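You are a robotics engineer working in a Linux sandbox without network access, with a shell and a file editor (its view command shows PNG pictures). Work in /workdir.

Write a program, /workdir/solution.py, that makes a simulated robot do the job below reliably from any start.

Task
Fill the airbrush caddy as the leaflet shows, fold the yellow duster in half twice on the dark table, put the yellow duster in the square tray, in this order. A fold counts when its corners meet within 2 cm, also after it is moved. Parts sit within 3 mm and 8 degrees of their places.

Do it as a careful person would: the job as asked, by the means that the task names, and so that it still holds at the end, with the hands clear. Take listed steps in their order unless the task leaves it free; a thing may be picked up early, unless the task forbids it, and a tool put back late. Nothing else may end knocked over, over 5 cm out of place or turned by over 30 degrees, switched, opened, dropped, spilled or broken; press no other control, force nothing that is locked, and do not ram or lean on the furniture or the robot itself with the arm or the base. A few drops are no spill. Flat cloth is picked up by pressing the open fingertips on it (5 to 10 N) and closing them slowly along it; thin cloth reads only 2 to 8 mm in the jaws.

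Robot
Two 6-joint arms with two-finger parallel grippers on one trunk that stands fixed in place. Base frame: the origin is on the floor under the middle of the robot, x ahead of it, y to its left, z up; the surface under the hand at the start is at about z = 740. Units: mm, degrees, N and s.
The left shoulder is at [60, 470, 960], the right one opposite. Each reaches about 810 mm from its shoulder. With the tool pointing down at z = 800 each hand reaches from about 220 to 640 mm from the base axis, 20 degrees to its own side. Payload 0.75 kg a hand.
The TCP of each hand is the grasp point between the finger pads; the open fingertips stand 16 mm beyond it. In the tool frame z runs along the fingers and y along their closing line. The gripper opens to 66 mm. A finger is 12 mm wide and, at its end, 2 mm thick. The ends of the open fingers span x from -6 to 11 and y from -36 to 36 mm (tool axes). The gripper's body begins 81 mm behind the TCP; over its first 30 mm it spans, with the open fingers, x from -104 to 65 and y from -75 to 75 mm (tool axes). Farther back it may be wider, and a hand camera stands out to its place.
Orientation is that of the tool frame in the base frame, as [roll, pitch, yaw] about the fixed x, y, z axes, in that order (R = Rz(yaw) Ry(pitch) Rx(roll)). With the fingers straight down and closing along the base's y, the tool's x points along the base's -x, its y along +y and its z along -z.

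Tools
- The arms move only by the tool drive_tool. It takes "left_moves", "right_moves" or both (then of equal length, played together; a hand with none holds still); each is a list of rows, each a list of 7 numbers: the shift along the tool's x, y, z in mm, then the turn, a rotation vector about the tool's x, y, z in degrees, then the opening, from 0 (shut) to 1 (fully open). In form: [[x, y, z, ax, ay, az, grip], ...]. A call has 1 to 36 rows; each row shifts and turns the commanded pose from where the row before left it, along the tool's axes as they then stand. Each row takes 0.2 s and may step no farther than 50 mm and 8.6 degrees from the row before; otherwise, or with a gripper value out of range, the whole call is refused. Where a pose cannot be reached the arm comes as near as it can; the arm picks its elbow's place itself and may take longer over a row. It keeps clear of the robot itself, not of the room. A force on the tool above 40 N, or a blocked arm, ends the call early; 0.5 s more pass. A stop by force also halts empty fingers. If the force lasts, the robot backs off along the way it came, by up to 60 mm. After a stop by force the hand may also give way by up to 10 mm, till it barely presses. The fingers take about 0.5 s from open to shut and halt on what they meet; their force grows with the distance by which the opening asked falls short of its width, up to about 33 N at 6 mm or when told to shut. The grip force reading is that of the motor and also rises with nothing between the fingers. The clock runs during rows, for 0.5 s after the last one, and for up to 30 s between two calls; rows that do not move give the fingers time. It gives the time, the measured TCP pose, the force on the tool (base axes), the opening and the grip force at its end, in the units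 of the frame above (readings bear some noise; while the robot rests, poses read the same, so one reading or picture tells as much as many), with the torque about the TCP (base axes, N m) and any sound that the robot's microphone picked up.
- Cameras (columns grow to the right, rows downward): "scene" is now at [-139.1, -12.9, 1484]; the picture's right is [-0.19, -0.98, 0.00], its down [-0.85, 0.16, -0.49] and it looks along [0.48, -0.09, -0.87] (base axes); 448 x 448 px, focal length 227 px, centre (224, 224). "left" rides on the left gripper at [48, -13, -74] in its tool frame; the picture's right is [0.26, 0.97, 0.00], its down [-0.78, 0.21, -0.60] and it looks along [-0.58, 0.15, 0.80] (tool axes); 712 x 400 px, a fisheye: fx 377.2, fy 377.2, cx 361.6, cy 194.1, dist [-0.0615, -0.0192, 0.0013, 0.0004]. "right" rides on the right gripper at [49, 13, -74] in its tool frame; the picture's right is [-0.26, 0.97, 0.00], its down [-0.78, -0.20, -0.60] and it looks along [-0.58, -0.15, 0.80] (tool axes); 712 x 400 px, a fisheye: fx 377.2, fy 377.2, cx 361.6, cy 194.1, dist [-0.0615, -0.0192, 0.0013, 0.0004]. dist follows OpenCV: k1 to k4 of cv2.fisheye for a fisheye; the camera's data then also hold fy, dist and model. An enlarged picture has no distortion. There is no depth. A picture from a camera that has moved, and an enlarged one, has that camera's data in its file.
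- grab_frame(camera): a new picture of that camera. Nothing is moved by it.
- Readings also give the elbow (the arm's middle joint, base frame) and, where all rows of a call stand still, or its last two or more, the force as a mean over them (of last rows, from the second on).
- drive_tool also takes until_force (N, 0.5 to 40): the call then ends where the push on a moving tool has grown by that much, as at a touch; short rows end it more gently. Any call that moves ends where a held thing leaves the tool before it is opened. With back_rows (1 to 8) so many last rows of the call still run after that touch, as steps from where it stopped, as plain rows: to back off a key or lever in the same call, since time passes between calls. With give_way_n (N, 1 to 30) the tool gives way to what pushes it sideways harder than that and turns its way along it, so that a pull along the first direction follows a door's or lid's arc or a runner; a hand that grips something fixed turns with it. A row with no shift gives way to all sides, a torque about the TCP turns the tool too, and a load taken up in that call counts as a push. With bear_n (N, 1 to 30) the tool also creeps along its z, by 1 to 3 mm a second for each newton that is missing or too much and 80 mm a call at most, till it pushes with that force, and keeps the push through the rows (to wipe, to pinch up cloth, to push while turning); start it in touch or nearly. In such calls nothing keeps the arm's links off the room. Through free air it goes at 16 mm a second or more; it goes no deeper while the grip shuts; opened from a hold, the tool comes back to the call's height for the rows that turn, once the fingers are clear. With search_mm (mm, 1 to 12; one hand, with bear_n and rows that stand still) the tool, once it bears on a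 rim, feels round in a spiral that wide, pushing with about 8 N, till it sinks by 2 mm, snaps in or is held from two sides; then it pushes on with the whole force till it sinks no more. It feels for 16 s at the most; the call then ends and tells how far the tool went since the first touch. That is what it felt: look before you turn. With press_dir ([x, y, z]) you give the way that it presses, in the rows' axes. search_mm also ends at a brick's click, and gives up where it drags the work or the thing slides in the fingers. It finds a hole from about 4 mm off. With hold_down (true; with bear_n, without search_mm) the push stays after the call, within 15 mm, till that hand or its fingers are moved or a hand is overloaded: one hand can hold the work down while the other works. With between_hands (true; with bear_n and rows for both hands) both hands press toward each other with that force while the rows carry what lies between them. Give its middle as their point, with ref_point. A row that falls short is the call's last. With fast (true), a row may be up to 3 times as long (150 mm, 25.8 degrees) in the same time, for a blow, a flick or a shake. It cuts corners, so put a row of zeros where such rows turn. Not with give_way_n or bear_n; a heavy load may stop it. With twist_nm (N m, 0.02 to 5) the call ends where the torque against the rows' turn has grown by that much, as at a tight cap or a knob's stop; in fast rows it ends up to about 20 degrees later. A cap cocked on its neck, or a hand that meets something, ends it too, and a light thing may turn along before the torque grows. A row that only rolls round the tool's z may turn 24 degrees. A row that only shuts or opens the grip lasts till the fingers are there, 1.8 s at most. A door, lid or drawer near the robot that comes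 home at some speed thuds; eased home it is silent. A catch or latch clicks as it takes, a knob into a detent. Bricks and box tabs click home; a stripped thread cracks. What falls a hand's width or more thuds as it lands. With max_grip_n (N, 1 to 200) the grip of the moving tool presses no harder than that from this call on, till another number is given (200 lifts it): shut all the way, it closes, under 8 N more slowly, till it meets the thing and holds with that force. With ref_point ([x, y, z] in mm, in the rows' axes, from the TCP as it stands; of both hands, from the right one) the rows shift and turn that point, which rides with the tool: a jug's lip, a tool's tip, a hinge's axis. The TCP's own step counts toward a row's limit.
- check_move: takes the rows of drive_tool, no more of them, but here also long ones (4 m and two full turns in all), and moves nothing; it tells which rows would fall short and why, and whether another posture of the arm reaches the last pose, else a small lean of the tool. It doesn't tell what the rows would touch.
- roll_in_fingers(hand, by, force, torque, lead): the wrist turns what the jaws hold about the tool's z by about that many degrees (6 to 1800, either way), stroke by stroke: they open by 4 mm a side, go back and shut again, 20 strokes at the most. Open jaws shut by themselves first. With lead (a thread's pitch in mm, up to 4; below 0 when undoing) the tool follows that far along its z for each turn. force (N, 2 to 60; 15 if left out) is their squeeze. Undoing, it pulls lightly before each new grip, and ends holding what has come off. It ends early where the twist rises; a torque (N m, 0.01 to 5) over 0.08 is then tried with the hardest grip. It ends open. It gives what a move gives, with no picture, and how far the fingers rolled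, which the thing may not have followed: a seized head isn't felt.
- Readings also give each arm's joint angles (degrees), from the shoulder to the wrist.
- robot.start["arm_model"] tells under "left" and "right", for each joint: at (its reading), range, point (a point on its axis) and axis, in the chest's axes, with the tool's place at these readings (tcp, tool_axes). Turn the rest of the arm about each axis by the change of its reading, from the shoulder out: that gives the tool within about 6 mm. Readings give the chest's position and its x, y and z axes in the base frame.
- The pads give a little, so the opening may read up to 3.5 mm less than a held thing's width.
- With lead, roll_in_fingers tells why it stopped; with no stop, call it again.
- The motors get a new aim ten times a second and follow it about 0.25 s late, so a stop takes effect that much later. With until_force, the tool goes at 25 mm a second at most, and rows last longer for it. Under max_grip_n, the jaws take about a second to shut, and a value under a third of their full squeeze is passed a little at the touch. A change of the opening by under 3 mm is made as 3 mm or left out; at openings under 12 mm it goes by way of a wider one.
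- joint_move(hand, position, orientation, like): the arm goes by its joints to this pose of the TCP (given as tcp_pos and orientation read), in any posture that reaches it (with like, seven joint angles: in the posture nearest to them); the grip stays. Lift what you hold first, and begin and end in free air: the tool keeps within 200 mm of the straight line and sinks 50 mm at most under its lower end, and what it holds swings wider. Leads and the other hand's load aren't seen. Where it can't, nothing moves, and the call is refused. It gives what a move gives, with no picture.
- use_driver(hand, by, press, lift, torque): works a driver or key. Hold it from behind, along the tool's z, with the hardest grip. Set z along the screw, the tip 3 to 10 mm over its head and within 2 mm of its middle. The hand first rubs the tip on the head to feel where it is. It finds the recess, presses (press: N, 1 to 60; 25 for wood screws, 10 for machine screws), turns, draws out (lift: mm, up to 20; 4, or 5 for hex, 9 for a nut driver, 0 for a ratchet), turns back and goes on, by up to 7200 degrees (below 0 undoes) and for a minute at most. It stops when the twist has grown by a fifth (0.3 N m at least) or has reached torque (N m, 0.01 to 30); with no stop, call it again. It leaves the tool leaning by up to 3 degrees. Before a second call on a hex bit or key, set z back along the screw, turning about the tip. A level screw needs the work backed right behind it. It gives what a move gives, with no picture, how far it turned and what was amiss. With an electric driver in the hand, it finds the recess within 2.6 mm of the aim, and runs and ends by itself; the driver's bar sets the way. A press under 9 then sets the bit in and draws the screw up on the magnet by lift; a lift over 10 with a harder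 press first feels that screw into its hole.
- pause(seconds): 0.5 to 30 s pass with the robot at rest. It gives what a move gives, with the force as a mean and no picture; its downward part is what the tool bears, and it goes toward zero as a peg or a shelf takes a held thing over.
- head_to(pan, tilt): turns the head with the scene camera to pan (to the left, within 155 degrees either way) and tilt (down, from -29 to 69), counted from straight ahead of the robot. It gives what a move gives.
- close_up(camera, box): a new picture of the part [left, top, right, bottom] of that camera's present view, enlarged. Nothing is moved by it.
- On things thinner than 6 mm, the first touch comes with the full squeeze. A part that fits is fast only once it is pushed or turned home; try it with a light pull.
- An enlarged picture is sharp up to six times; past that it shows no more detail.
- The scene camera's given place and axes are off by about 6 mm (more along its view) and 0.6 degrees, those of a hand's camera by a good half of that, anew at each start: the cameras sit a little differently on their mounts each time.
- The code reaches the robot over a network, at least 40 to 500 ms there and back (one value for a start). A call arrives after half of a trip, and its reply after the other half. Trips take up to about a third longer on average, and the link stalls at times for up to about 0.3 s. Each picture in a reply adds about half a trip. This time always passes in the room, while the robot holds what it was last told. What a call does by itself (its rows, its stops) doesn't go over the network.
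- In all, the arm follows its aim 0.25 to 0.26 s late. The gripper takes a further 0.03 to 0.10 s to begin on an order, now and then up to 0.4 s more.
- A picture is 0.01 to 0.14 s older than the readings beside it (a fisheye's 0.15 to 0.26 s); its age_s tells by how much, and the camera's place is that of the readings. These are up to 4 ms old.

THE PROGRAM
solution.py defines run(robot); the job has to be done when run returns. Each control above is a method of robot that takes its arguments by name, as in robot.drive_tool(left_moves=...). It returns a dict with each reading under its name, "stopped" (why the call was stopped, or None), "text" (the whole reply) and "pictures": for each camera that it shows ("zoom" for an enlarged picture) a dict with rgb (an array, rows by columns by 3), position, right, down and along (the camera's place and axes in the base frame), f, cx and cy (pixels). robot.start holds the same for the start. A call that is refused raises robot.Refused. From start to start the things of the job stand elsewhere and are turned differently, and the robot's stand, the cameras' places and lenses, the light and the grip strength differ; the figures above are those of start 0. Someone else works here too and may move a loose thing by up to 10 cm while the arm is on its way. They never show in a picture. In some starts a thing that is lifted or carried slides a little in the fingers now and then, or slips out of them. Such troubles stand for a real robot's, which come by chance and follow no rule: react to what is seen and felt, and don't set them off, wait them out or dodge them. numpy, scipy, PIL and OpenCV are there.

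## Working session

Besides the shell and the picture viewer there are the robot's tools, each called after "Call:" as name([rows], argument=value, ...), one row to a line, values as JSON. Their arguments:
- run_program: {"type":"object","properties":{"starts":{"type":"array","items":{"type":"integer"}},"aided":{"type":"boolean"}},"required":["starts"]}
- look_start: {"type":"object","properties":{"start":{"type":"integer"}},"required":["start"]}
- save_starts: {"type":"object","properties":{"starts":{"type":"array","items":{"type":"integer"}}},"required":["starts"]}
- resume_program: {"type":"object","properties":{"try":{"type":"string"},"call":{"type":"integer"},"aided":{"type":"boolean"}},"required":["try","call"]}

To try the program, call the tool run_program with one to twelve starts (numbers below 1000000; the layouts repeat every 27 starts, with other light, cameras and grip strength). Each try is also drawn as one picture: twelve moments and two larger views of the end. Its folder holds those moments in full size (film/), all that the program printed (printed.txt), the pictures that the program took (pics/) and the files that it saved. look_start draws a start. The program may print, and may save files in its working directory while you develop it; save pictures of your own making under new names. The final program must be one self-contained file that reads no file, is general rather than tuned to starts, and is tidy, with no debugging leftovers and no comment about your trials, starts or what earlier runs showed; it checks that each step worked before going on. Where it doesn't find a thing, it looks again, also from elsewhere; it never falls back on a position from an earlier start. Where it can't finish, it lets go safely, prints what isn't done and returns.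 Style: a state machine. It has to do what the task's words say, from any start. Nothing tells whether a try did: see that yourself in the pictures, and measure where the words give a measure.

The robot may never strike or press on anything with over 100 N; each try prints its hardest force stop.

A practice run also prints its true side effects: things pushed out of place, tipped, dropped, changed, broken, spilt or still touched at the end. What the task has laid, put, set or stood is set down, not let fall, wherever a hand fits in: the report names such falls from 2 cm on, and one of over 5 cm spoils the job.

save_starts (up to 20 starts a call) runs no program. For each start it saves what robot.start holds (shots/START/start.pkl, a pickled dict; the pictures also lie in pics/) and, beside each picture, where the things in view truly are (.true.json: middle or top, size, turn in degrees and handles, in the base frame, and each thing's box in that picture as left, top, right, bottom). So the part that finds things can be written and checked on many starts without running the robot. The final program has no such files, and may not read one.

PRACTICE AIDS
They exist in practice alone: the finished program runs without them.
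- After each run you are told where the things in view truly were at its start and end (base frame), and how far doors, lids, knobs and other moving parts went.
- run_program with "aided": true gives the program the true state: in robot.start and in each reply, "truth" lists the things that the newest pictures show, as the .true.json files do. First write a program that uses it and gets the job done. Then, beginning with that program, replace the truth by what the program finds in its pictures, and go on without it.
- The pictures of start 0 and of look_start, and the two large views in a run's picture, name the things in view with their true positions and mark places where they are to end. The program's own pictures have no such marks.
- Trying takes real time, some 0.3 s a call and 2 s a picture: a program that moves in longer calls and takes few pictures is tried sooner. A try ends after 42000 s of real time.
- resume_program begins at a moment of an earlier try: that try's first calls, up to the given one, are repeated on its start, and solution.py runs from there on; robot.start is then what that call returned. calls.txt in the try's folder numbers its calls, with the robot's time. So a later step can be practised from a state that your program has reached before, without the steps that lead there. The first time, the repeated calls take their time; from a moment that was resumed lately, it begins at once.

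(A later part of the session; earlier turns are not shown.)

```bash
cd /workdir/dev; python an6.py fold; echo; python an6.py two | cut -c1-170; grep -h "TRUTH half" ../runs/018_*/notes.txt | cut -c1-200
```

```text
 36.6 L o44 t 8/ 8 s1.0 f2.0 sn 0 l 24 i18 j 2.1 r  0 st12/20 |b   0  18  3 H    5  23   22 A -37  29  2
 36.6 R o44 t 8/ 8 s1.0 f2.0 sn 0 l-12 i18 j 4.0 r  0 st12/20 |b   0  18  7 H    3  14    6 A   5 -16 21
 53.6 L o44 t 8/ 8 s1.0 f2.0 sn13 l 28 i18 j 2.2 r 20 st 0/12 |b  -0  18  0 H   -0  19   -7 A  24  14  3
 53.6 R o44 t 8/ 8 s1.0 f2.0 sn13 l-12 i18 j 1.9 r 20 st 0/12 |b  -0  18  0 H    4   8    3 A -25   1  9
 63.6 L o44 t 8/ 8 s1.0 f2.0 sn 0 l 28 i18 j 3.6 r  0 st20/12 |b   0  18 11 H    5  19   10 A -13   5 11
 63.6 R o44 t 8/ 8 s1.0 f2.0 sn 0 l-12 i18 j 2.4 r  0 st20/12 |b   0  18 17 H   10  14    4 A -11  16 14
 80.6 L o44 t 8/ 8 s1.0 f2.0 sn13 l 28 i18 j 2.5 r 20 st 0/12 |b  -0  18  0 H    7  21   -2 A  -4  22  9
 80.6 R o44 t 8/ 8 s1.0 f2.0 sn13 l-12 i18 j 3.8 r 20 st 0/12 |b  -0  18  0 H    1  16    0 A  10  12  4
 90.6 L o44 t 8/ 8 s1.0 f2.0 sn13 l 28 i18 j 1.6 r  0 st12/12 |b   0  18  6 H    1  22   10 A -13  19  3
 90.6 R o44 t 8/ 8 s1.0 f2.0 sn13 l-12 i18 j 2.2 r  0 st12/12 |b   0  18  1 H    2  14    6 A  -5  11 47
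 93.6 L o44 t 8/ 8 s1.0 f2.0 sn 0 l 24 i18 j 2.3 r  0 st 0/12 |b   0  18  0 H    7  19   11 A  -9  14 56
 93.6 R o44 t 8/ 8 s1.0 f2.0 sn 0 l-12 i18 j 2.7 r  0 st 0/12 |b   0  18 10 H    2  14   12 A -15   2 18
107.6 L o44 t 8/ 8 s1.0 f2.0 sn13 l 28 i18 j 1.5 r  0 st 0/20 |b  -0  18  2 H    3   9    8 A  -8  11  2
107.6 R o44 t 8/ 8 s1.0 f2.0 sn13 l-12 i18 j 3.1 r  0 st 0/20 |b   0  18  5 H    2  14    8 A -29  11  2
117.6 L o44 t 8/ 8 s1.0 f2.0 sn13 l 28 i18 j 1.8 r  0 st20/12 |b   0  18  5 H    5  20   11 A -11  22 10
117.6 R o44 t 8/ 8 s1.0 f2.0 sn13 l-12 i18 j 1.8 r  0 st20/12 |b   0  18 12 H    1  13   17 A -20  13  6
134.6 L o44 t 8/ 8 s1.0 f2.0 sn 0 l 28 i18 j 2.5 r  0 st20/20 |b  -0  18  8 H    4  15    5 A  -5  18 14
134.6 R o44 t 8/ 8 s1.0 f2.0 sn 0 l-12 i18 j 2.3 r  0 st20/20 |b   0  18  2 H   -2  16    0 A   7   8 12
 39.9 L o50 t 8/ 8 s1.0 f2.0 sn 0 l 24 i18 j 2.2 r  0 st 0/20 |b  -0  18  1 H    4  13   -0 A 209  77  0
 39.9 R o50 t 8/ 8 s1.0 f2.0 sn 0 l-12 i18 j 3.8 r  0 st 0/20 |b  -0  18  0 H  -13  10  -23 A 109 -36  0
 66.9 L o50 t 8/ 8 s1.0 f2.0 sn 0 l 28 i18 j 2.1 r 20 st20/20 |b   0  18  2 H   -3  17  -19 A  97 -15  0
 66.9 R o50 t 8/ 8 s1.0 f2.0 sn 0 l-12 i18 j 0.0 r 20 st20/20 |b   0  18  0 H   -5  17  -22 A 128  68  0
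120.9 L o50 t 8/ 8 s1.0 f2.0 sn 0 l 24 i18 j 2.0 r  0 st 0/20 |b   0  18  0 H    2  13  -21 A 169  69  0
120.9 R o50 t 8/ 8 s1.0 f2.0 sn 0 l-12 i18 j 2.0 r  0 st 0/20 |b   0  18  2 H    1  15  -14 A 108 -26  2

 36.11L o24 t 0/ 0 s1.0 f1.0 sn 0 l-36 i20 j 2.3 r  0 st 0/20 |b  -0  20  0 H   19  20  -26 A  39  18  0 |b -15  20  2 H    1  13  -12 A  21  16  2
 36.11R o24 t 0/ 0 s1.0 f1.0 sn 0 l  8 i20 j 2.1 r  0 st 0/20 |b  -0  30  7 H   13  28  -10 A  21  25 15 |b -17  20  4 H    0  16   15 A  -0  23  9
107.11L o24 t 3/ 3 s0.5 f1.0 sn13 l-40 i12 j 4.0 r  0 st 0/20 |b   0  12  0 H   -3  11   -3 A  26  13  0 |b  -9  18  5 H   -0  17   -1 A  26  20  2
107.11R o24 t 3/ 3 s0.5 f1.0 sn13 l 32 i20 j 5.9 r  0 st 0/20 |b  -0  27  1 H   -2  29   -9 A  16  21  9 |b  -0  20  0 H    4  20  -14 A  12  19  0
 36.10L o24 t12/ 4 s1.0 f3.5 sn 0 l-36 i12 j 2.3 r  0 st 0/12 |b  -0  13  0 H    8  14  -26 A  31   8  0 |b -12  12  4 H   -1   1   -4 A  16   8  2
 36.10R o24 t12/ 4 s1.0 f3.5 sn 0 l  8 i12 j 2.1 r  0 st 0/12 |b  -0  15  0 H   11  15  -17 A  21  17  7 |b -20  12  4 H   -2   9   -2 A   4   7  4
 36.9 L o24 t12/12 s1.0 f2.0 sn 0 l-36 i12 j 2.3 r  0 st20/12 |b -14  24  0 H    1  19  -23 A  35  11  0 |b  -0  12  0 H   -2  12   -2 A  23   9  4
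 36.9 R o24 t12/12 s1.0 f2.0 sn 0 l 20 i12 j 2.3 r  0 st20/12 |b  -0  12  0 H    6  11  -24 A  22  14  0 |b  -9  15  0 H   -2  14   -0 A   2  11  4
 63.11L o24 t12/12 s0.5 f2.0 sn 0 l-36 i12 j 2.2 r  0 st20/20 |b -60  12  0 H  -52   3  -19 A -53 -13  0 |b  -0  16 27 H    6  12   28 A  17  -7 24
 63.11R o24 t12/12 s0.5 f2.0 sn 0 l  8 i20 j 2.0 r  0 st20/20 |b -53  54  0 H  -38  60  -21 A -28  58  0 |b  -0  20 32 H    6  16   28 A  10  16 37
 93.7 L o24 t12/12 s1.4 f3.5 sn13 l-48 i20 j 2.0 r  0 st12/12 |b  -0  28  0 H   14  18  -18 A   9  18  0 |b -27  20 56 H   -0  28   14 A  20  20  1
 93.7 R o24 t12/12 s1.4 f3.5 sn13 l  8 i20 j 1.2 r  0 st12/12 |b  -0  32  0 H   17  31  -20 A   5  22  0 |b -15  20 18 H    5  23    3 A   9  17  0
117.10L o24 t12/12 s1.0 f1.0 sn13 l-36 i12 j 2.4 r  0 st20/12 |b  -0  12  0 H   17  11  -17 A  36   2  0 |b -12  20  6 H   -0  21   -2 A   8  16  2
117.10R o24 t12/12 s1.0 f1.0 sn13 l  8 i20 j 2.4 r  0 st20/12 |b  -0  30 14 H   10  30    5 A  14  31  5 |b  -8  20 17 H   -0  21   14 A   5  18 18
 80.7 L o32 t 0/ 0 s1.0 f3.5 sn13 l-36 i20 j 2.5 r  0 st12/20 |b   0  20  0 H   20  22  -21 A  10  27  0 |b -10  25  9 H   -7  21    0 A   7  25 18
 80.7 R o32 t 0/ 0 s1.0 f3.5 sn13 l  8 i12 j 2.2 r  0 st12/20 |b   0  19  0 H   28  15  -26 A  23  11  0 |b -38  12  4 H    0   4   -9 A -10   5  4
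 93.8 L o32 t 0/ 0 s0.0 f3.5 sn 0 l-36 i20 j 2.0 r  0 st 0/20 |b -11  20  0 H    9  17  -19 A   8  18  0 |b  -0  22  1 H   -0  24   -2 A   5  25  5
 93.8 R o32 t 0/ 0 s0.0 f3.5 sn 0 l 36 i20 j 2.7 r  0 st 0/20 |b  -4  25  0 H   17  24  -21 A  27  25  1 |b  -0  20  0 H    3  18    3 A  34  15  0
120.10L o32 t 0/ 0 s1.4 f1.0 sn 0 l-36 i20 j 2.0 r 20 st12/12 |b  -0  20  0 H   -3  15   -3 A  26  10  0 |b -188  73  0 H -154  73  -23 A -157  71  0
120.10R o32 t 0/ 0 s1.4 f1.0 sn 0 l  8 i12 j 2.0 r 20 st12/12 |b  -0  55  0 H   15  53    9 A  14  47 29 |b -121  12  2 H  -87  13  -18 A -114   3  1
120.13L o32 t 0/ 0 s1.0 f3.5 sn13 l-36 i20 j 3.2 r 20 st12/12 |b  -0  20  7 H   -2  18    7 A  18  27  0 |b -163  88  0 H -129  93  -20 A -127  97  0
120.13R o32 t 0/ 0 s1.0 f3.5 sn13 l  8 i12 j 2.0 r 20 st12/12 |b  -0  61 24 H   -4  60   22 A  26  36 23 |b -135  12  6 H -113  10  -12 A -117 -11  6
120.11L o32 t 5/ 4 s1.0 f3.5 sn 0 l-36 i12 j 2.3 r-25 st12/20 |b  -0  12  0 H   -3   6    2 A  18  12  3 |b -183  73  0 H -159  74  -20 A -166  55  0
120.11R o32 t 5/ 4 s1.0 f3.5 sn 0 l 20 i12 j 0.0 r-25 st12/20 |b  -0  56 29 H   28  44    8 A  57  12 14 |b -128  12  1 H -108  11  -21 A -113 -16  6
 53.10L o32 t12/12 s1.0 f2.0 sn13 l-32 i20 j 2.9 r  0 st12/20 |b   0  23  2 H    5  25  -27 A -23  24  0 |b -14  20 10 H   -2  19   -3 A   6  13 28
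 53.10R o32 t12/12 s1.0 f2.0 sn13 l 36 i20 j 2.4 r  0 st12/20 |b -37  22  0 H  -18  24  -25 A -17   3  0 |b   0  20 11 H    1  17    9 A  20  11  5
 93.10L o32 t12/12 s1.0 f1.0 sn13 l-44 i12 j 3.5 r  0 st20/20 |b -12  12 13 H   -2   9   12 A  16   7  1 |b  -0  17 11 H   -0  17   10 A  20  15  5
 93.10R o32 t12/12 s1.0 f1.0 sn13 l 36 i20 j 3.1 r  0 st20/20 |b  -3  27  7 H    1  28    5 A  16  24  4 |b  -0  20  3 H    3  19    2 A  19  16  1
117.8 L o32 t12/12 s1.0 f3.5 sn 0 l-36 i12 j 2.8 r-25 st12/12 |b  -0  12  0 H   -2   6   -2 A  20   6  0 |b  -0  13 15 H    0  12   21 A  22  10 11
117.8 R o32 t12/12 s1.0 f3.5 sn 0 l 36 i20 j 2.4 r-25 st12/12 |b  -2  28  0 H    8  26   -8 A  10  26  0 |b  -0  20 10 H    1  20   11 A   7  19 14
120.14L o32 t12/12 s1.0 f2.0 sn13 l-36 i12 j 2.0 r  0 st 0/20 |b  -0  12  0 H  -14  11  -21 A  -0  12  0 |b -145  82  0 H -122  87  -24 A -121  88  0
120.14R o32 t12/12 s1.0 f2.0 sn13 l 20 i12 j 2.3 r  0 st 0/20 |b  -0  59 23 H    7  58   21 A  13  41 26 |b -143  12  6 H -116  11  -18 A -119 -16  6
 93.11L o32 t15/15 s1.0 f3.5 sn13 l-48 i12 j 3.1 r  0 st 0/20 |b  -4  12  1 H   -3   8    2 A   2   9  7 |b  -0  20  5 H   -2  19    0 A   7  17  4
 93.11R o32 t15/15 s1.0 f3.5 sn13 l 36 i20 j 3.5 r  0 st 0/20 |b  -3  28  4 H   12  23   -0 A  13  25  0 |b  -0  20  1 H    3  18    2 A  17  17  2
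 90.7 L o32 t20/20 s0.5 f2.0 sn13 l-36 i12 j 1.6 r 20 st12/20 |b  -0  14  0 H   14   8  -16 A  16   8  0 |b -12  12  3 H    0   8   -1 A   6   7  2
 90.7 R o32 t20/20 s0.5 f2.0 sn13 l 20 i20 j 0.0 r 20 st12/20 |b  -0  29  0 H   -3  18    4 A  -5  17 10 |b -40  20 47 H  -20  14    2 A -27  13 14
 36.7 L o32 t30/30 s0.5 f1.0 sn13 l-40 i12 j 0.0 r 20 st20/20 |b -24  13  0 H  -10  12  -15 A  15 -14  0 |b  -0  12  2 H   -3  10   -5 A  36 -17  0
 36.7 R o32 t30/30 s0.5 f1.0 sn13 l 32 i20 j 2.5 r 20 st20/20 |b  -0  52  0 H   11  48  -22 A  11  31  0 |b -48  20 21 H  -18  23   14 A  -1  30 23
 80.8 L o44 t 0/ 0 s1.0 f1.0 sn 0 l-36 i20 j 4.0 r 20 st20/12 |b   0  22  0 H    2  22  -15 A  42  11  0 |b  -4  20 18 H   -1  15    7 A  44  12 12
 80.8 R o44 t 0/ 0 s1.0 f1.0 sn 0 l  8 i20 j 8.5 r 20 st20/12 |b   0  26  0 H    4  24    0 A   8  21  2 |b -33  20  4 H   20  19  -18 A  29  25 28
 80.10L o44 t 3/ 3 s1.0 f2.0 sn 0 l-48 i20 j 4.0 r-25 st12/12 |b -11  23  3 H   -4  21    0 A  40  11  0 |b   0  20 11 H   -1  19   14 A  45   5 14
 80.10R o44 t 3/ 3 s1.0 f2.0 sn 0 l 16 i12 j 8.0 r-25 st12/12 |b -24  12  1 H    1  11   -0 A  21  15  1 |b   0  12  0 H    2   8   -4 A  18  13 46
107.10L o44 t 3/ 3 s1.0 f3.5 sn 0 l-40 i20 j 2.9 r 20 st 0/20 |b   0  20  0 H   19  18  -25 A  13  15  0 |b  -1  20  4 H   -1  20   -3 A   4  21  5
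107.10R o44 t 3/ 3 s1.0 f3.5 sn 0 l 20 i20 j 3.7 r 20 st 0/20 |b  -9  23  1 H    5  23   -1 A  21  20  1 |b  -0  20  4 H    4  18    3 A  21  13  0
107.7 L o44 t 6/ 6 s1.0 f2.0 sn13 l-40 i12 j 4.6 r 20 st12/20 |b   0  18  0 H   -3  15   -4 A  13  18  1 |b  -4  12  2 H   -0  13    0 A  11  16  6
107.7 R o44 t 6/ 6 s1.0 f2.0 sn13 l 20 i20 j 3.5 r 20 st12/20 |b  -0  26  0 H    5  22   -0 A  22  14  0 |b  -2  20  2 H    3  17   10 A  17  13  7
107.9 L o44 t 6/ 6 s1.0 f3.5 sn13 l-40 i12 j 2.4 r-25 st20/12 |b  -0  14  0 H   -2   0   -3 A  14   8  0 |b  -1  12  5 H   -2   1    2 A  13   8  4
107.9 R o44 t 6/ 6 s1.0 f3.5 sn13 l 28 i20 j 7.7 r-25 st20/12 |b  -0  25  0 H    5  24    5 A   8  21  1 |b  -3  20  6 H    4  19    5 A  17  18  4
 53.7 L o44 t12/12 s1.0 f3.5 sn 0 l-36 i20 j 1.9 r  0 st 0/12 |b   0  36  0 H    4  27   -3 A   5  25  5 |b -73  20  3 H  -46  13  -19 A -46  -4  2
 53.7 R o44 t12/12 s1.0 f3.5 sn 0 l 20 i12 j 1.0 r  0 st 0/12 |b  -7  29  0 H   16  20  -22 A  23   4  0 |b   0  12  9 H   19  12  -12 A  18  10 10
 63.10L o44 t12/12 s1.0 f1.0 sn13 l-36 i12 j 3.4 r  0 st12/12 |b -67  12  0 H  -37  13  -27 A -48  -2  0 |b  -0  21 26 H    8   1   27 A  12   1 27
 63.10R o44 t12/12 s1.0 f1.0 sn13 l 32 i20 j 3.2 r  0 st12/12 |b -25  59  0 H   -5  56  -23 A -32  52  0 |b  -0  20 30 H    7  18   29 A  21  17 32
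 90.11L o44 t12/ 4 s1.0 f1.0 sn13 l-36 i12 j 3.9 r 20 st20/20 |b  -4  12  0 H    1   9    0 A  13  10  0 |b  -0  12  5 H    2  10    5 A  18   8  1
 90.11R o44 t12/ 4 s1.0 f1.0 sn13 l  8 i12 j 3.4 r 20 st20/20 |b  -0  12 21 H    3  10   25 A  20   8 20 |b  -6  15 18 H   -0   9   29 A  18   7 24
 90.8 L o44 t12/12 s1.4 f1.0 sn 0 l-36 i12 j 2.2 r  0 st 0/12 |b  -0  12  0 H    1   3   -2 A  21   4  0 |b -10  12  2 H    5   6   19 A  21   5 10
 90.8 R o44 t12/12 s1.4 f1.0 sn 0 l 20 i20 j 2.2 r  0 st 0/12 |b  -0  24 10 H    2  21   11 A  13  23  8 |b -22  20 14 H   -0  18   12 A  -2  22 14
 93.9 L o44 t12/12 s1.4 f3.5 sn 0 l-36 i12 j 2.3 r  0 st20/12 |b  -0  12  0 H   -5   6   -1 A  11   4 13 |b  -3  19  5 H   -4   9   -1 A  23  10 11
 93.9 R o44 t12/12 s1.4 f3.5 sn 0 l 44 i12 j 2.0 r  0 st20/12 |b  -8  21  1 H   -0  15   -3 A   7  16  7 |b  -0  12  0 H    1   8   -2 A  10   9  3
117.7 L o44 t12/12 s1.0 f2.0 sn 0 l-36 i12 j 2.4 r-25 st12/12 |b  -0  12  0 H   -2   3   -2 A  21   5  0 |b -12  15 10 H    1   9   20 A  21   6 15
117.7 R o44 t12/12 s1.0 f2.0 sn 0 l 36 i20 j 2.4 r-25 st12/12 |b  -0  30  0 H    6  23   -8 A  11  27  0 |b  -1  20  6 H    1  15   10 A  13  19 10
 90.10L o44 t30/ 4 s1.0 f3.5 sn 0 l-40 i20 j 4.3 r  0 st 0/12 |b  -5  21  0 H    1  12   -4 A  12  17  0 |b  -0  20  3 H    3  14    0 A  16  17  5
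 90.10R o44 t30/ 4 s1.0 f3.5 sn 0 l 28 i20 j 3.8 r  0 st 0/12 |b  -0  20  9 H    2   9   20 A  14  18 21 |b -13  20 15 H   -1  13   22 A   8  21 18
 36.8 L o56 t 0/ 0 s1.4 f2.0 sn 0 l-36 i20 j 7.6 r-25 st12/12 |b -21  23  0 H    3  25   -4 A  45  23  0 |b  -0  20  0 H    4  21   -2 A  59  12  0
 36.8 R o56 t 0/ 0 s1.4 f2.0 sn 0 l  8 i12 j 2.9 r-25 st12/12 |b  -0  13  0 H    5  13   -9 A  42  16  0 |b -12  12 23 H   -1   9   21 A  33  19  0
 80.9 L o56 t 0/ 0 s1.0 f3.5 sn 0 l-48 i12 j 4.0 r 20 st20/12 |b  -2  12  0 H   -2  15   -4 A  23  20  3 |b   0  13 12 H   -1  13   13 A  34  17 11
 80.9 R o56 t 0/ 0 s1.0 f3.5 sn 0 l  4 i12 j 7.8 r 20 st20/12 |b -20  12  2 H    0  11    8 A  23   5  1 |b   0  15 28 H   16  13  -20 A  47   6  0
117.9 L o56 t 0/ 0 s0.5 f3.5 sn 0 l-36 i12 j 8.0 r  0 st12/20 |b  -2  12  0 H   -1  11   -3 A  34   5  0 |b  -0  16 11 H    2  14   11 A  22  13  6
117.9 R o56 t 0/ 0 s0.5 f3.5 sn 0 l  8 i12 j 3.8 r  0 st12/20 |b  -0  19  0 H    2  13    7 A  27  12 14 |b  -3  12 14 H    1   4   22 A  18   2 17
120.12L o56 t 0/ 0 s1.0 f2.0 sn 0 l-36 i20 j 2.9 r  0 st 0/20 |b  -0  20  3 H   -2  10    6 A  31  18  7 |b -184  63  0 H -137  64  -22 A -132  86  0
120.12R o56 t 0/ 0 s1.0 f2.0 sn 0 l  8 i20 j 2.3 r  0 st 0/20 |b  -0  48 14 H    5  51    3 A  27  35 24 |b -171  20  6 H -123  19  -16 A -108 -14  6
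 53.11L o56 t 6/ 6 s1.0 f1.0 sn 0 l-28 i20 j 2.7 r  0 st 0/12 |b -29  31  0 H    5  30  -25 A -30  29  0 |b   0  20 28 H   20  26    4 A  32  33 23
 53.11R o56 t 6/ 6 s1.0 f1.0 sn 0 l 20 i12 j 3.2 r  0 st 0/12 |b -37  12  0 H    7  16  -23 A -11   4  0 |b   0  21  5 H   -0  14    3 A  25   5  0
 53.8 L o56 t 6/ 6 s0.0 f2.0 sn 0 l-32 i12 j 2.2 r-25 st 0/12 |b   0  40  5 H   13  43  -23 A  16  22  0 |b -51  12  2 H  -28  10  -20 A -38   9 10
 53.8 R o56 t 6/ 6 s0.0 f2.0 sn 0 l  8 i12 j 3.5 r-25 st 0/12 |b   0  12  0 H   12   9  -24 A  16   8  0 |b  -5  17 10 H    1  15   13 A  41   2  8
 53.9 L o56 t12/12 s1.0 f1.0 sn13 l-36 i12 j 7.0 r-25 st 0/20 |b   0  26  0 H   26  26  -25 A  -4  20  2 |b -54  12 10 H   -5  18   -7 A -18  17 10
 53.9 R o56 t12/12 s1.0 f1.0 sn13 l  8 i20 j 4.0 r-25 st 0/20 |b -25  26  0 H    5  26  -25 A  -3  10  0 |b   0  20  8 H    4  19   11 A  34   8 11
 63.7 L o56 t12/12 s1.4 f3.5 sn13 l-36 i20 j 3.8 r  0 st12/12 |b -35  38  0 H   -2  35  -23 A -20  14  0 |b  -0  20 11 H    3  13   13 A  17   2 15
 63.7 R o56 t12/12 s1.4 f3.5 sn13 l  8 i20 j 3.0 r  0 st12/12 |b  -0  34  0 H   -0  42  -20 A -20  43  0 |b  -6  20 14 H    7  16   11 A  29  11 41
 63.8 L o56 t12/12 s1.0 f1.0 sn 0 l-36 i20 j 2.8 r  0 st20/12 |b -37  32  0 H  -20  30  -24 A -39   7  0 |b  -0  20 15 H   -0  21    5 A  13   2 16
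 63.8 R o56 t12/12 s1.0 f1.0 sn 0 l 20 i12 j 2.8 r  0 st20/12 |b -49  44  0 H   -6  41  -21 A -19  46  0 |b  -0  12 41 H    6  16   23 A  30  14 39
107.8 L o56 t12/12 s1.4 f3.5 sn13 l-48 i12 j 0.0 r 20 st12/20 |b   0  14  1 H   65  10  -23 A   4   9  0 |b  -2  12  6 H   61  10  -17 A   3   7  5
107.8 R o56 t12/12 s1.4 f3.5 sn13 l  8 i12 j 4.0 r 20 st12/20 |b   0  13  0 H    1  13    0 A  22  11  0 |b  -5  12  7 H    3  10   10 A  18   6  6
117.11L o56 t12/ 4 s1.0 f2.0 sn13 l-36 i12 j 3.8 r  0 st12/12 |b  -0  12  0 H   -1   7   -0 A  19   2  2 |b -27  25  2 H    3  19   -1 A   3  16  0
117.11R o56 t12/ 4 s1.0 f2.0 sn13 l 20 i20 j 4.9 r  0 st12/12 |b  -0  33  5 H    6  27   15 A  33  27 11 |b  -9  20 18 H    2  14   21 A  25  12 19
134.7 L o56 t12/ 4 s1.4 f1.0 sn13 l-40 i12 j 2.5 r 20 st 0/20 |b  -0  13  0 H   54   2  -20 A  48  -2  0 |b -19  12 14 H  -10  -6   22 A  11   8 19
134.7 R o56 t12/ 4 s1.4 f1.0 sn13 l 20 i12 j 4.2 r 20 st 0/20 |b  -0  23  0 H    3  17    7 A  19  19  9 |b -29  12 12 H  -10  -5   31 A   3   3 19
 63.9 L o56 t20/20 s1.0 f3.5 sn13 l-36 i12 j 1.6 r  0 st 0/20 |b -51  17  0 H  -43  10  -28 A -70 -11  0 |b  -0  12 16 H    1  14    8 A  -3  -2 26
 63.9 R o56 t20/20 s1.0 f3.5 sn13 l 20 i12 j 3.0 r  0 st 0/20 |b -48  44  0 H  -10  45  -21 A -23  43  0 |b  -0  12 39 H    8  14   25 A   2   5 30
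 90.9 L o56 t20/ 4 s1.0 f3.5 sn 0 l-36 i20 j 2.5 r-25 st 0/12 |b  -0  20  0 H    1  12   -2 A  21  19  0 |b  -0  21 10 H    3  13   13 A  26  18  3
 90.9 R o56 t20/ 4 s1.0 f3.5 sn 0 l  8 i20 j 3.6 r-25 st 0/12 |b  -0  21  8 H    2  12   21 A  23  18  9 |b -15  20 14 H   -1  14   25 A  10  19 15
[193 355s] TRUTH half [[562, -244, 741], [528, 11, 741], [524, 5, 743], [560, -238, 743]] 0.5 759.0 pairs 6.63 7.48 all 257.26
[273 547s] TRUTH half [[483, -163, 741], [485, 97, 741], [473, 100, 751], [482, -153, 747]] 0.52 754.0 pairs 11.7 15.91 all 263.38
[265 477s] TRUTH half [[419, -194, 741], [482, 47, 741], [295, 105, 741], [299, -148, 743]] 0.71 764.0 pairs 128.53 195.79 all 323.69
[196 399s] TRUTH half [[530, -229, 741], [526, 31, 741], [507, 31, 755], [501, -217, 753]] 0.49 764.0 pairs 33.6 23.6 all 261.39
[289 554s] TRUTH half [[443, -184, 741], [455, 75, 741], [479, 73, 743], [396, -151, 762]] 0.5 763.0 pairs 61.15 24.17 all 259.52
[279 471s] TRUTH half [[464, -195, 764], [532, 31, 741], [291, 103, 741], [329, -140, 741]] 0.86 764.0 pairs 147.58 251.53 all 345.34
[201 375s] TRUTH half [[508, -167, 741], [479, 88, 741], [406, 74, 744], [515, -150, 750]] 0.42 763.0 pairs 20.47 74.39 all 261.71
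[277 465s] TRUTH half [[405, -194, 741], [390, 52, 741], [425, 33, 752], [399, -180, 755]] 0.38 774.0 pairs 20.69 41.32 all 246.46
[283 539s] TRUTH half [[530, -92, 741], [445, 139, 741], [332, 109, 741], [378, -141, 741]] 0.75 757.0 pairs 159.7 116.91 all 287.9
[202 378s] TRUTH half [[511, -244, 741], [520, 12, 741], [510, 17, 750], [473, -236, 745]] 0.46 758.0 pairs 39.04 14.35 all 261.16
[283 576s] TRUTH half [[478, -175, 741], [476, 85, 741], [464, 83, 744], [438, -165, 788]] 0.52 792.0 pairs 62.52 12.53 all 260.01
[217 360s] TRUTH half [[455, -155, 741], [470, 105, 741], [443, 98, 797], [440, -143, 759]] 0.48 797.0 pairs 26.32 62.56 all 260.43
```

```bash
cd /workdir/dev; cat ov.py; ls ../runs/018_start53/ov | grep _c_ | head -60
```

```text
import sys,glob,cv2,numpy as np
# usage: ov.py size run:pattern ...
size=int(sys.argv[1]); ims=[]
for a in sys.argv[2:]:
    r,pats=a.split(':')
    for p in pats.split(','):
        for f in sorted(glob.glob(f'/workdir/runs/{r}/ov/{p}*.jpg')): ims.append(cv2.resize(cv2.imread(f),(size,size),interpolation=cv2.INTER_AREA))
cols=min(len(ims),2000//size); ims+=[ims[0]*0]*(-len(ims)%cols)
cv2.imwrite('/workdir/dev/a.png',np.vstack([np.hstack(ims[i:i+cols]) for i in range(0,len(ims),cols)]))
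049_013_c_cleared.jpg
074_022_c_flat.jpg
085_024_c_one_56_t0_s1.0.jpg
086_025_c_one_56_t0_s1.0.jpg
087_026_c_held.jpg
091_027_c_let_go.jpg
103_028_c_one_56_t20_s1.0.jpg
104_029_c_one_56_t20_s1.0.jpg
105_030_c_held.jpg
109_031_c_let_go.jpg
125_032_c_one_44_t20_s1.4.jpg
126_033_c_one_44_t20_s1.4.jpg
127_034_c_held.jpg
131_035_c_let_go.jpg
141_036_c_one_44_t20_s1.0.jpg
142_037_c_one_44_t20_s1.0.jpg
143_038_c_held.jpg
147_039_c_let_go.jpg
158_040_c_one_44_t20_s0.5.jpg
159_041_c_one_44_t20_s0.5.jpg
160_042_c_held.jpg
164_043_c_let_go.jpg
173_044_c_one_24_t6_s0.5.jpg
174_045_c_one_24_t6_s0.5.jpg
175_046_c_held.jpg
179_047_c_let_go.jpg
192_048_c_one_44_t8_s1.jpg
193_049_c_one_44_t8_s1.jpg
194_050_c_held.jpg
196_051_c_risen.jpg
201_052_c_let_go.jpg
212_053_c_two_44_t12_s1.0.jpg
213_054_c_two_44_t12_s1.0.jpg
214_055_c_held.jpg
218_056_c_let_go.jpg
228_057_c_two_56_t6_s0.0.jpg
229_058_c_two_56_t6_s0.0.jpg
230_059_c_held.jpg
234_060_c_let_go.jpg
243_061_c_two_56_t12_s1.0.jpg
244_062_c_two_56_t12_s1.0.jpg
245_063_c_held.jpg
249_064_c_let_go.jpg
260_065_c_two_32_t12_s1.0.jpg
261_066_c_two_32_t12_s1.0.jpg
262_067_c_held.jpg
266_068_c_let_go.jpg
277_069_c_two_56_t6_s1.0.jpg
278_070_c_two_56_t6_s1.0.jpg
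279_071_c_held.jpg
283_072_c_let_go.jpg
```

```bash
cd /workdir/dev; python ov.py 400 018_start53:'192_,193_,194_,196_,201_' 018_start107:'*_c_one_44_t8,*risen' 018_start117:'*_c_one_44_t8,*risen' 018_start90:'*_c_one_44_t8,*risen'; for s in 107 117 90; do ls ../runs/018_start$s/ov | grep -A1 risen; done
```

```text
188_051_c_risen.jpg
193_052_c_let_go.jpg
268_077_c_risen.jpg
273_078_c_let_go.jpg
278_079_c_risen.jpg
283_080_c_let_go.jpg
```

View /workdir/dev/a.png

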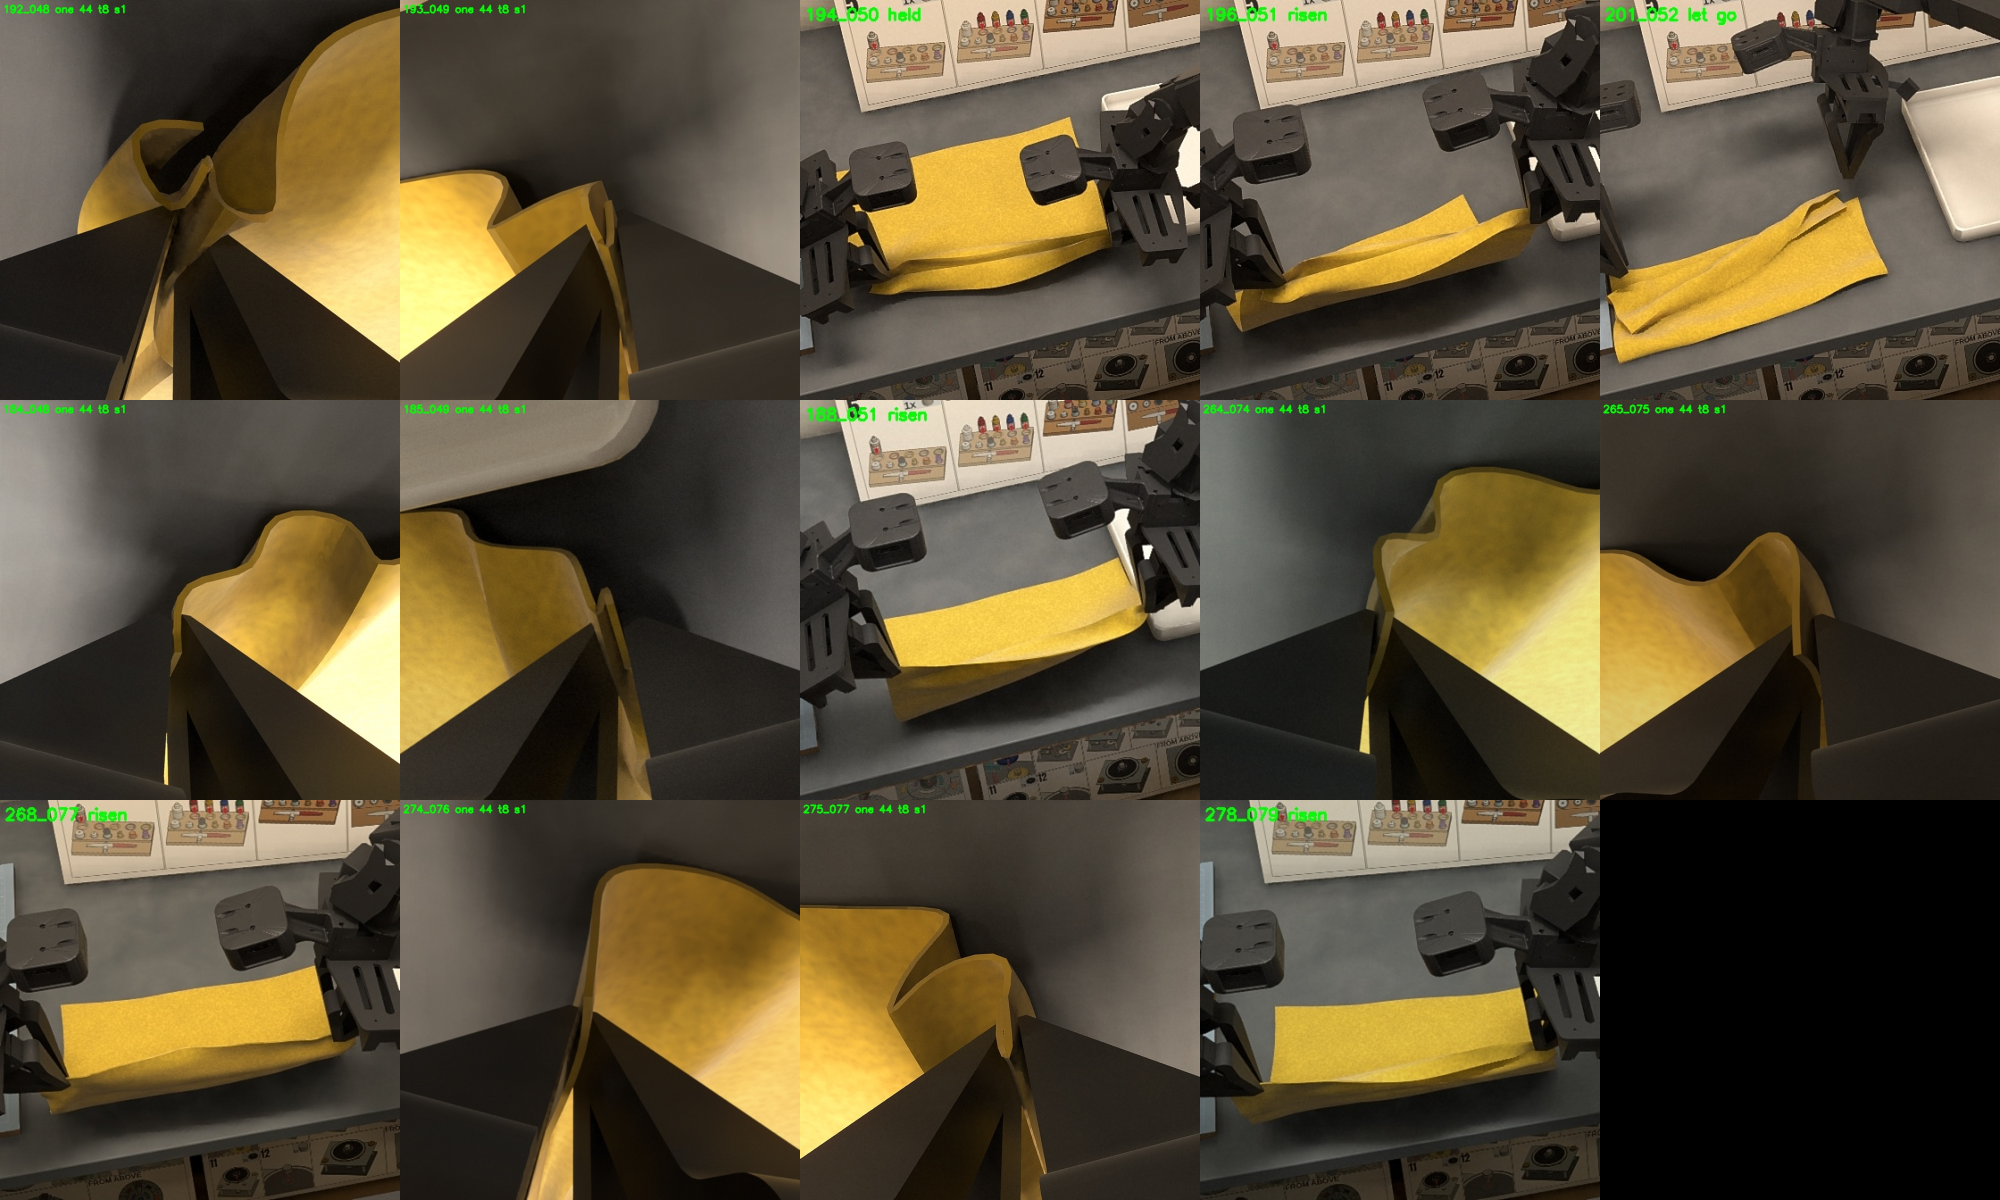

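```bash
cd /workdir/dev; python -c "
import cv2,glob
print(cv2.imread(glob.glob('../runs/018_start117/ov/*let_go*')[0]).shape)"; python ov.py 500 018_start117:'*_c_let_go'
```

```text
(448, 448, 3)
```

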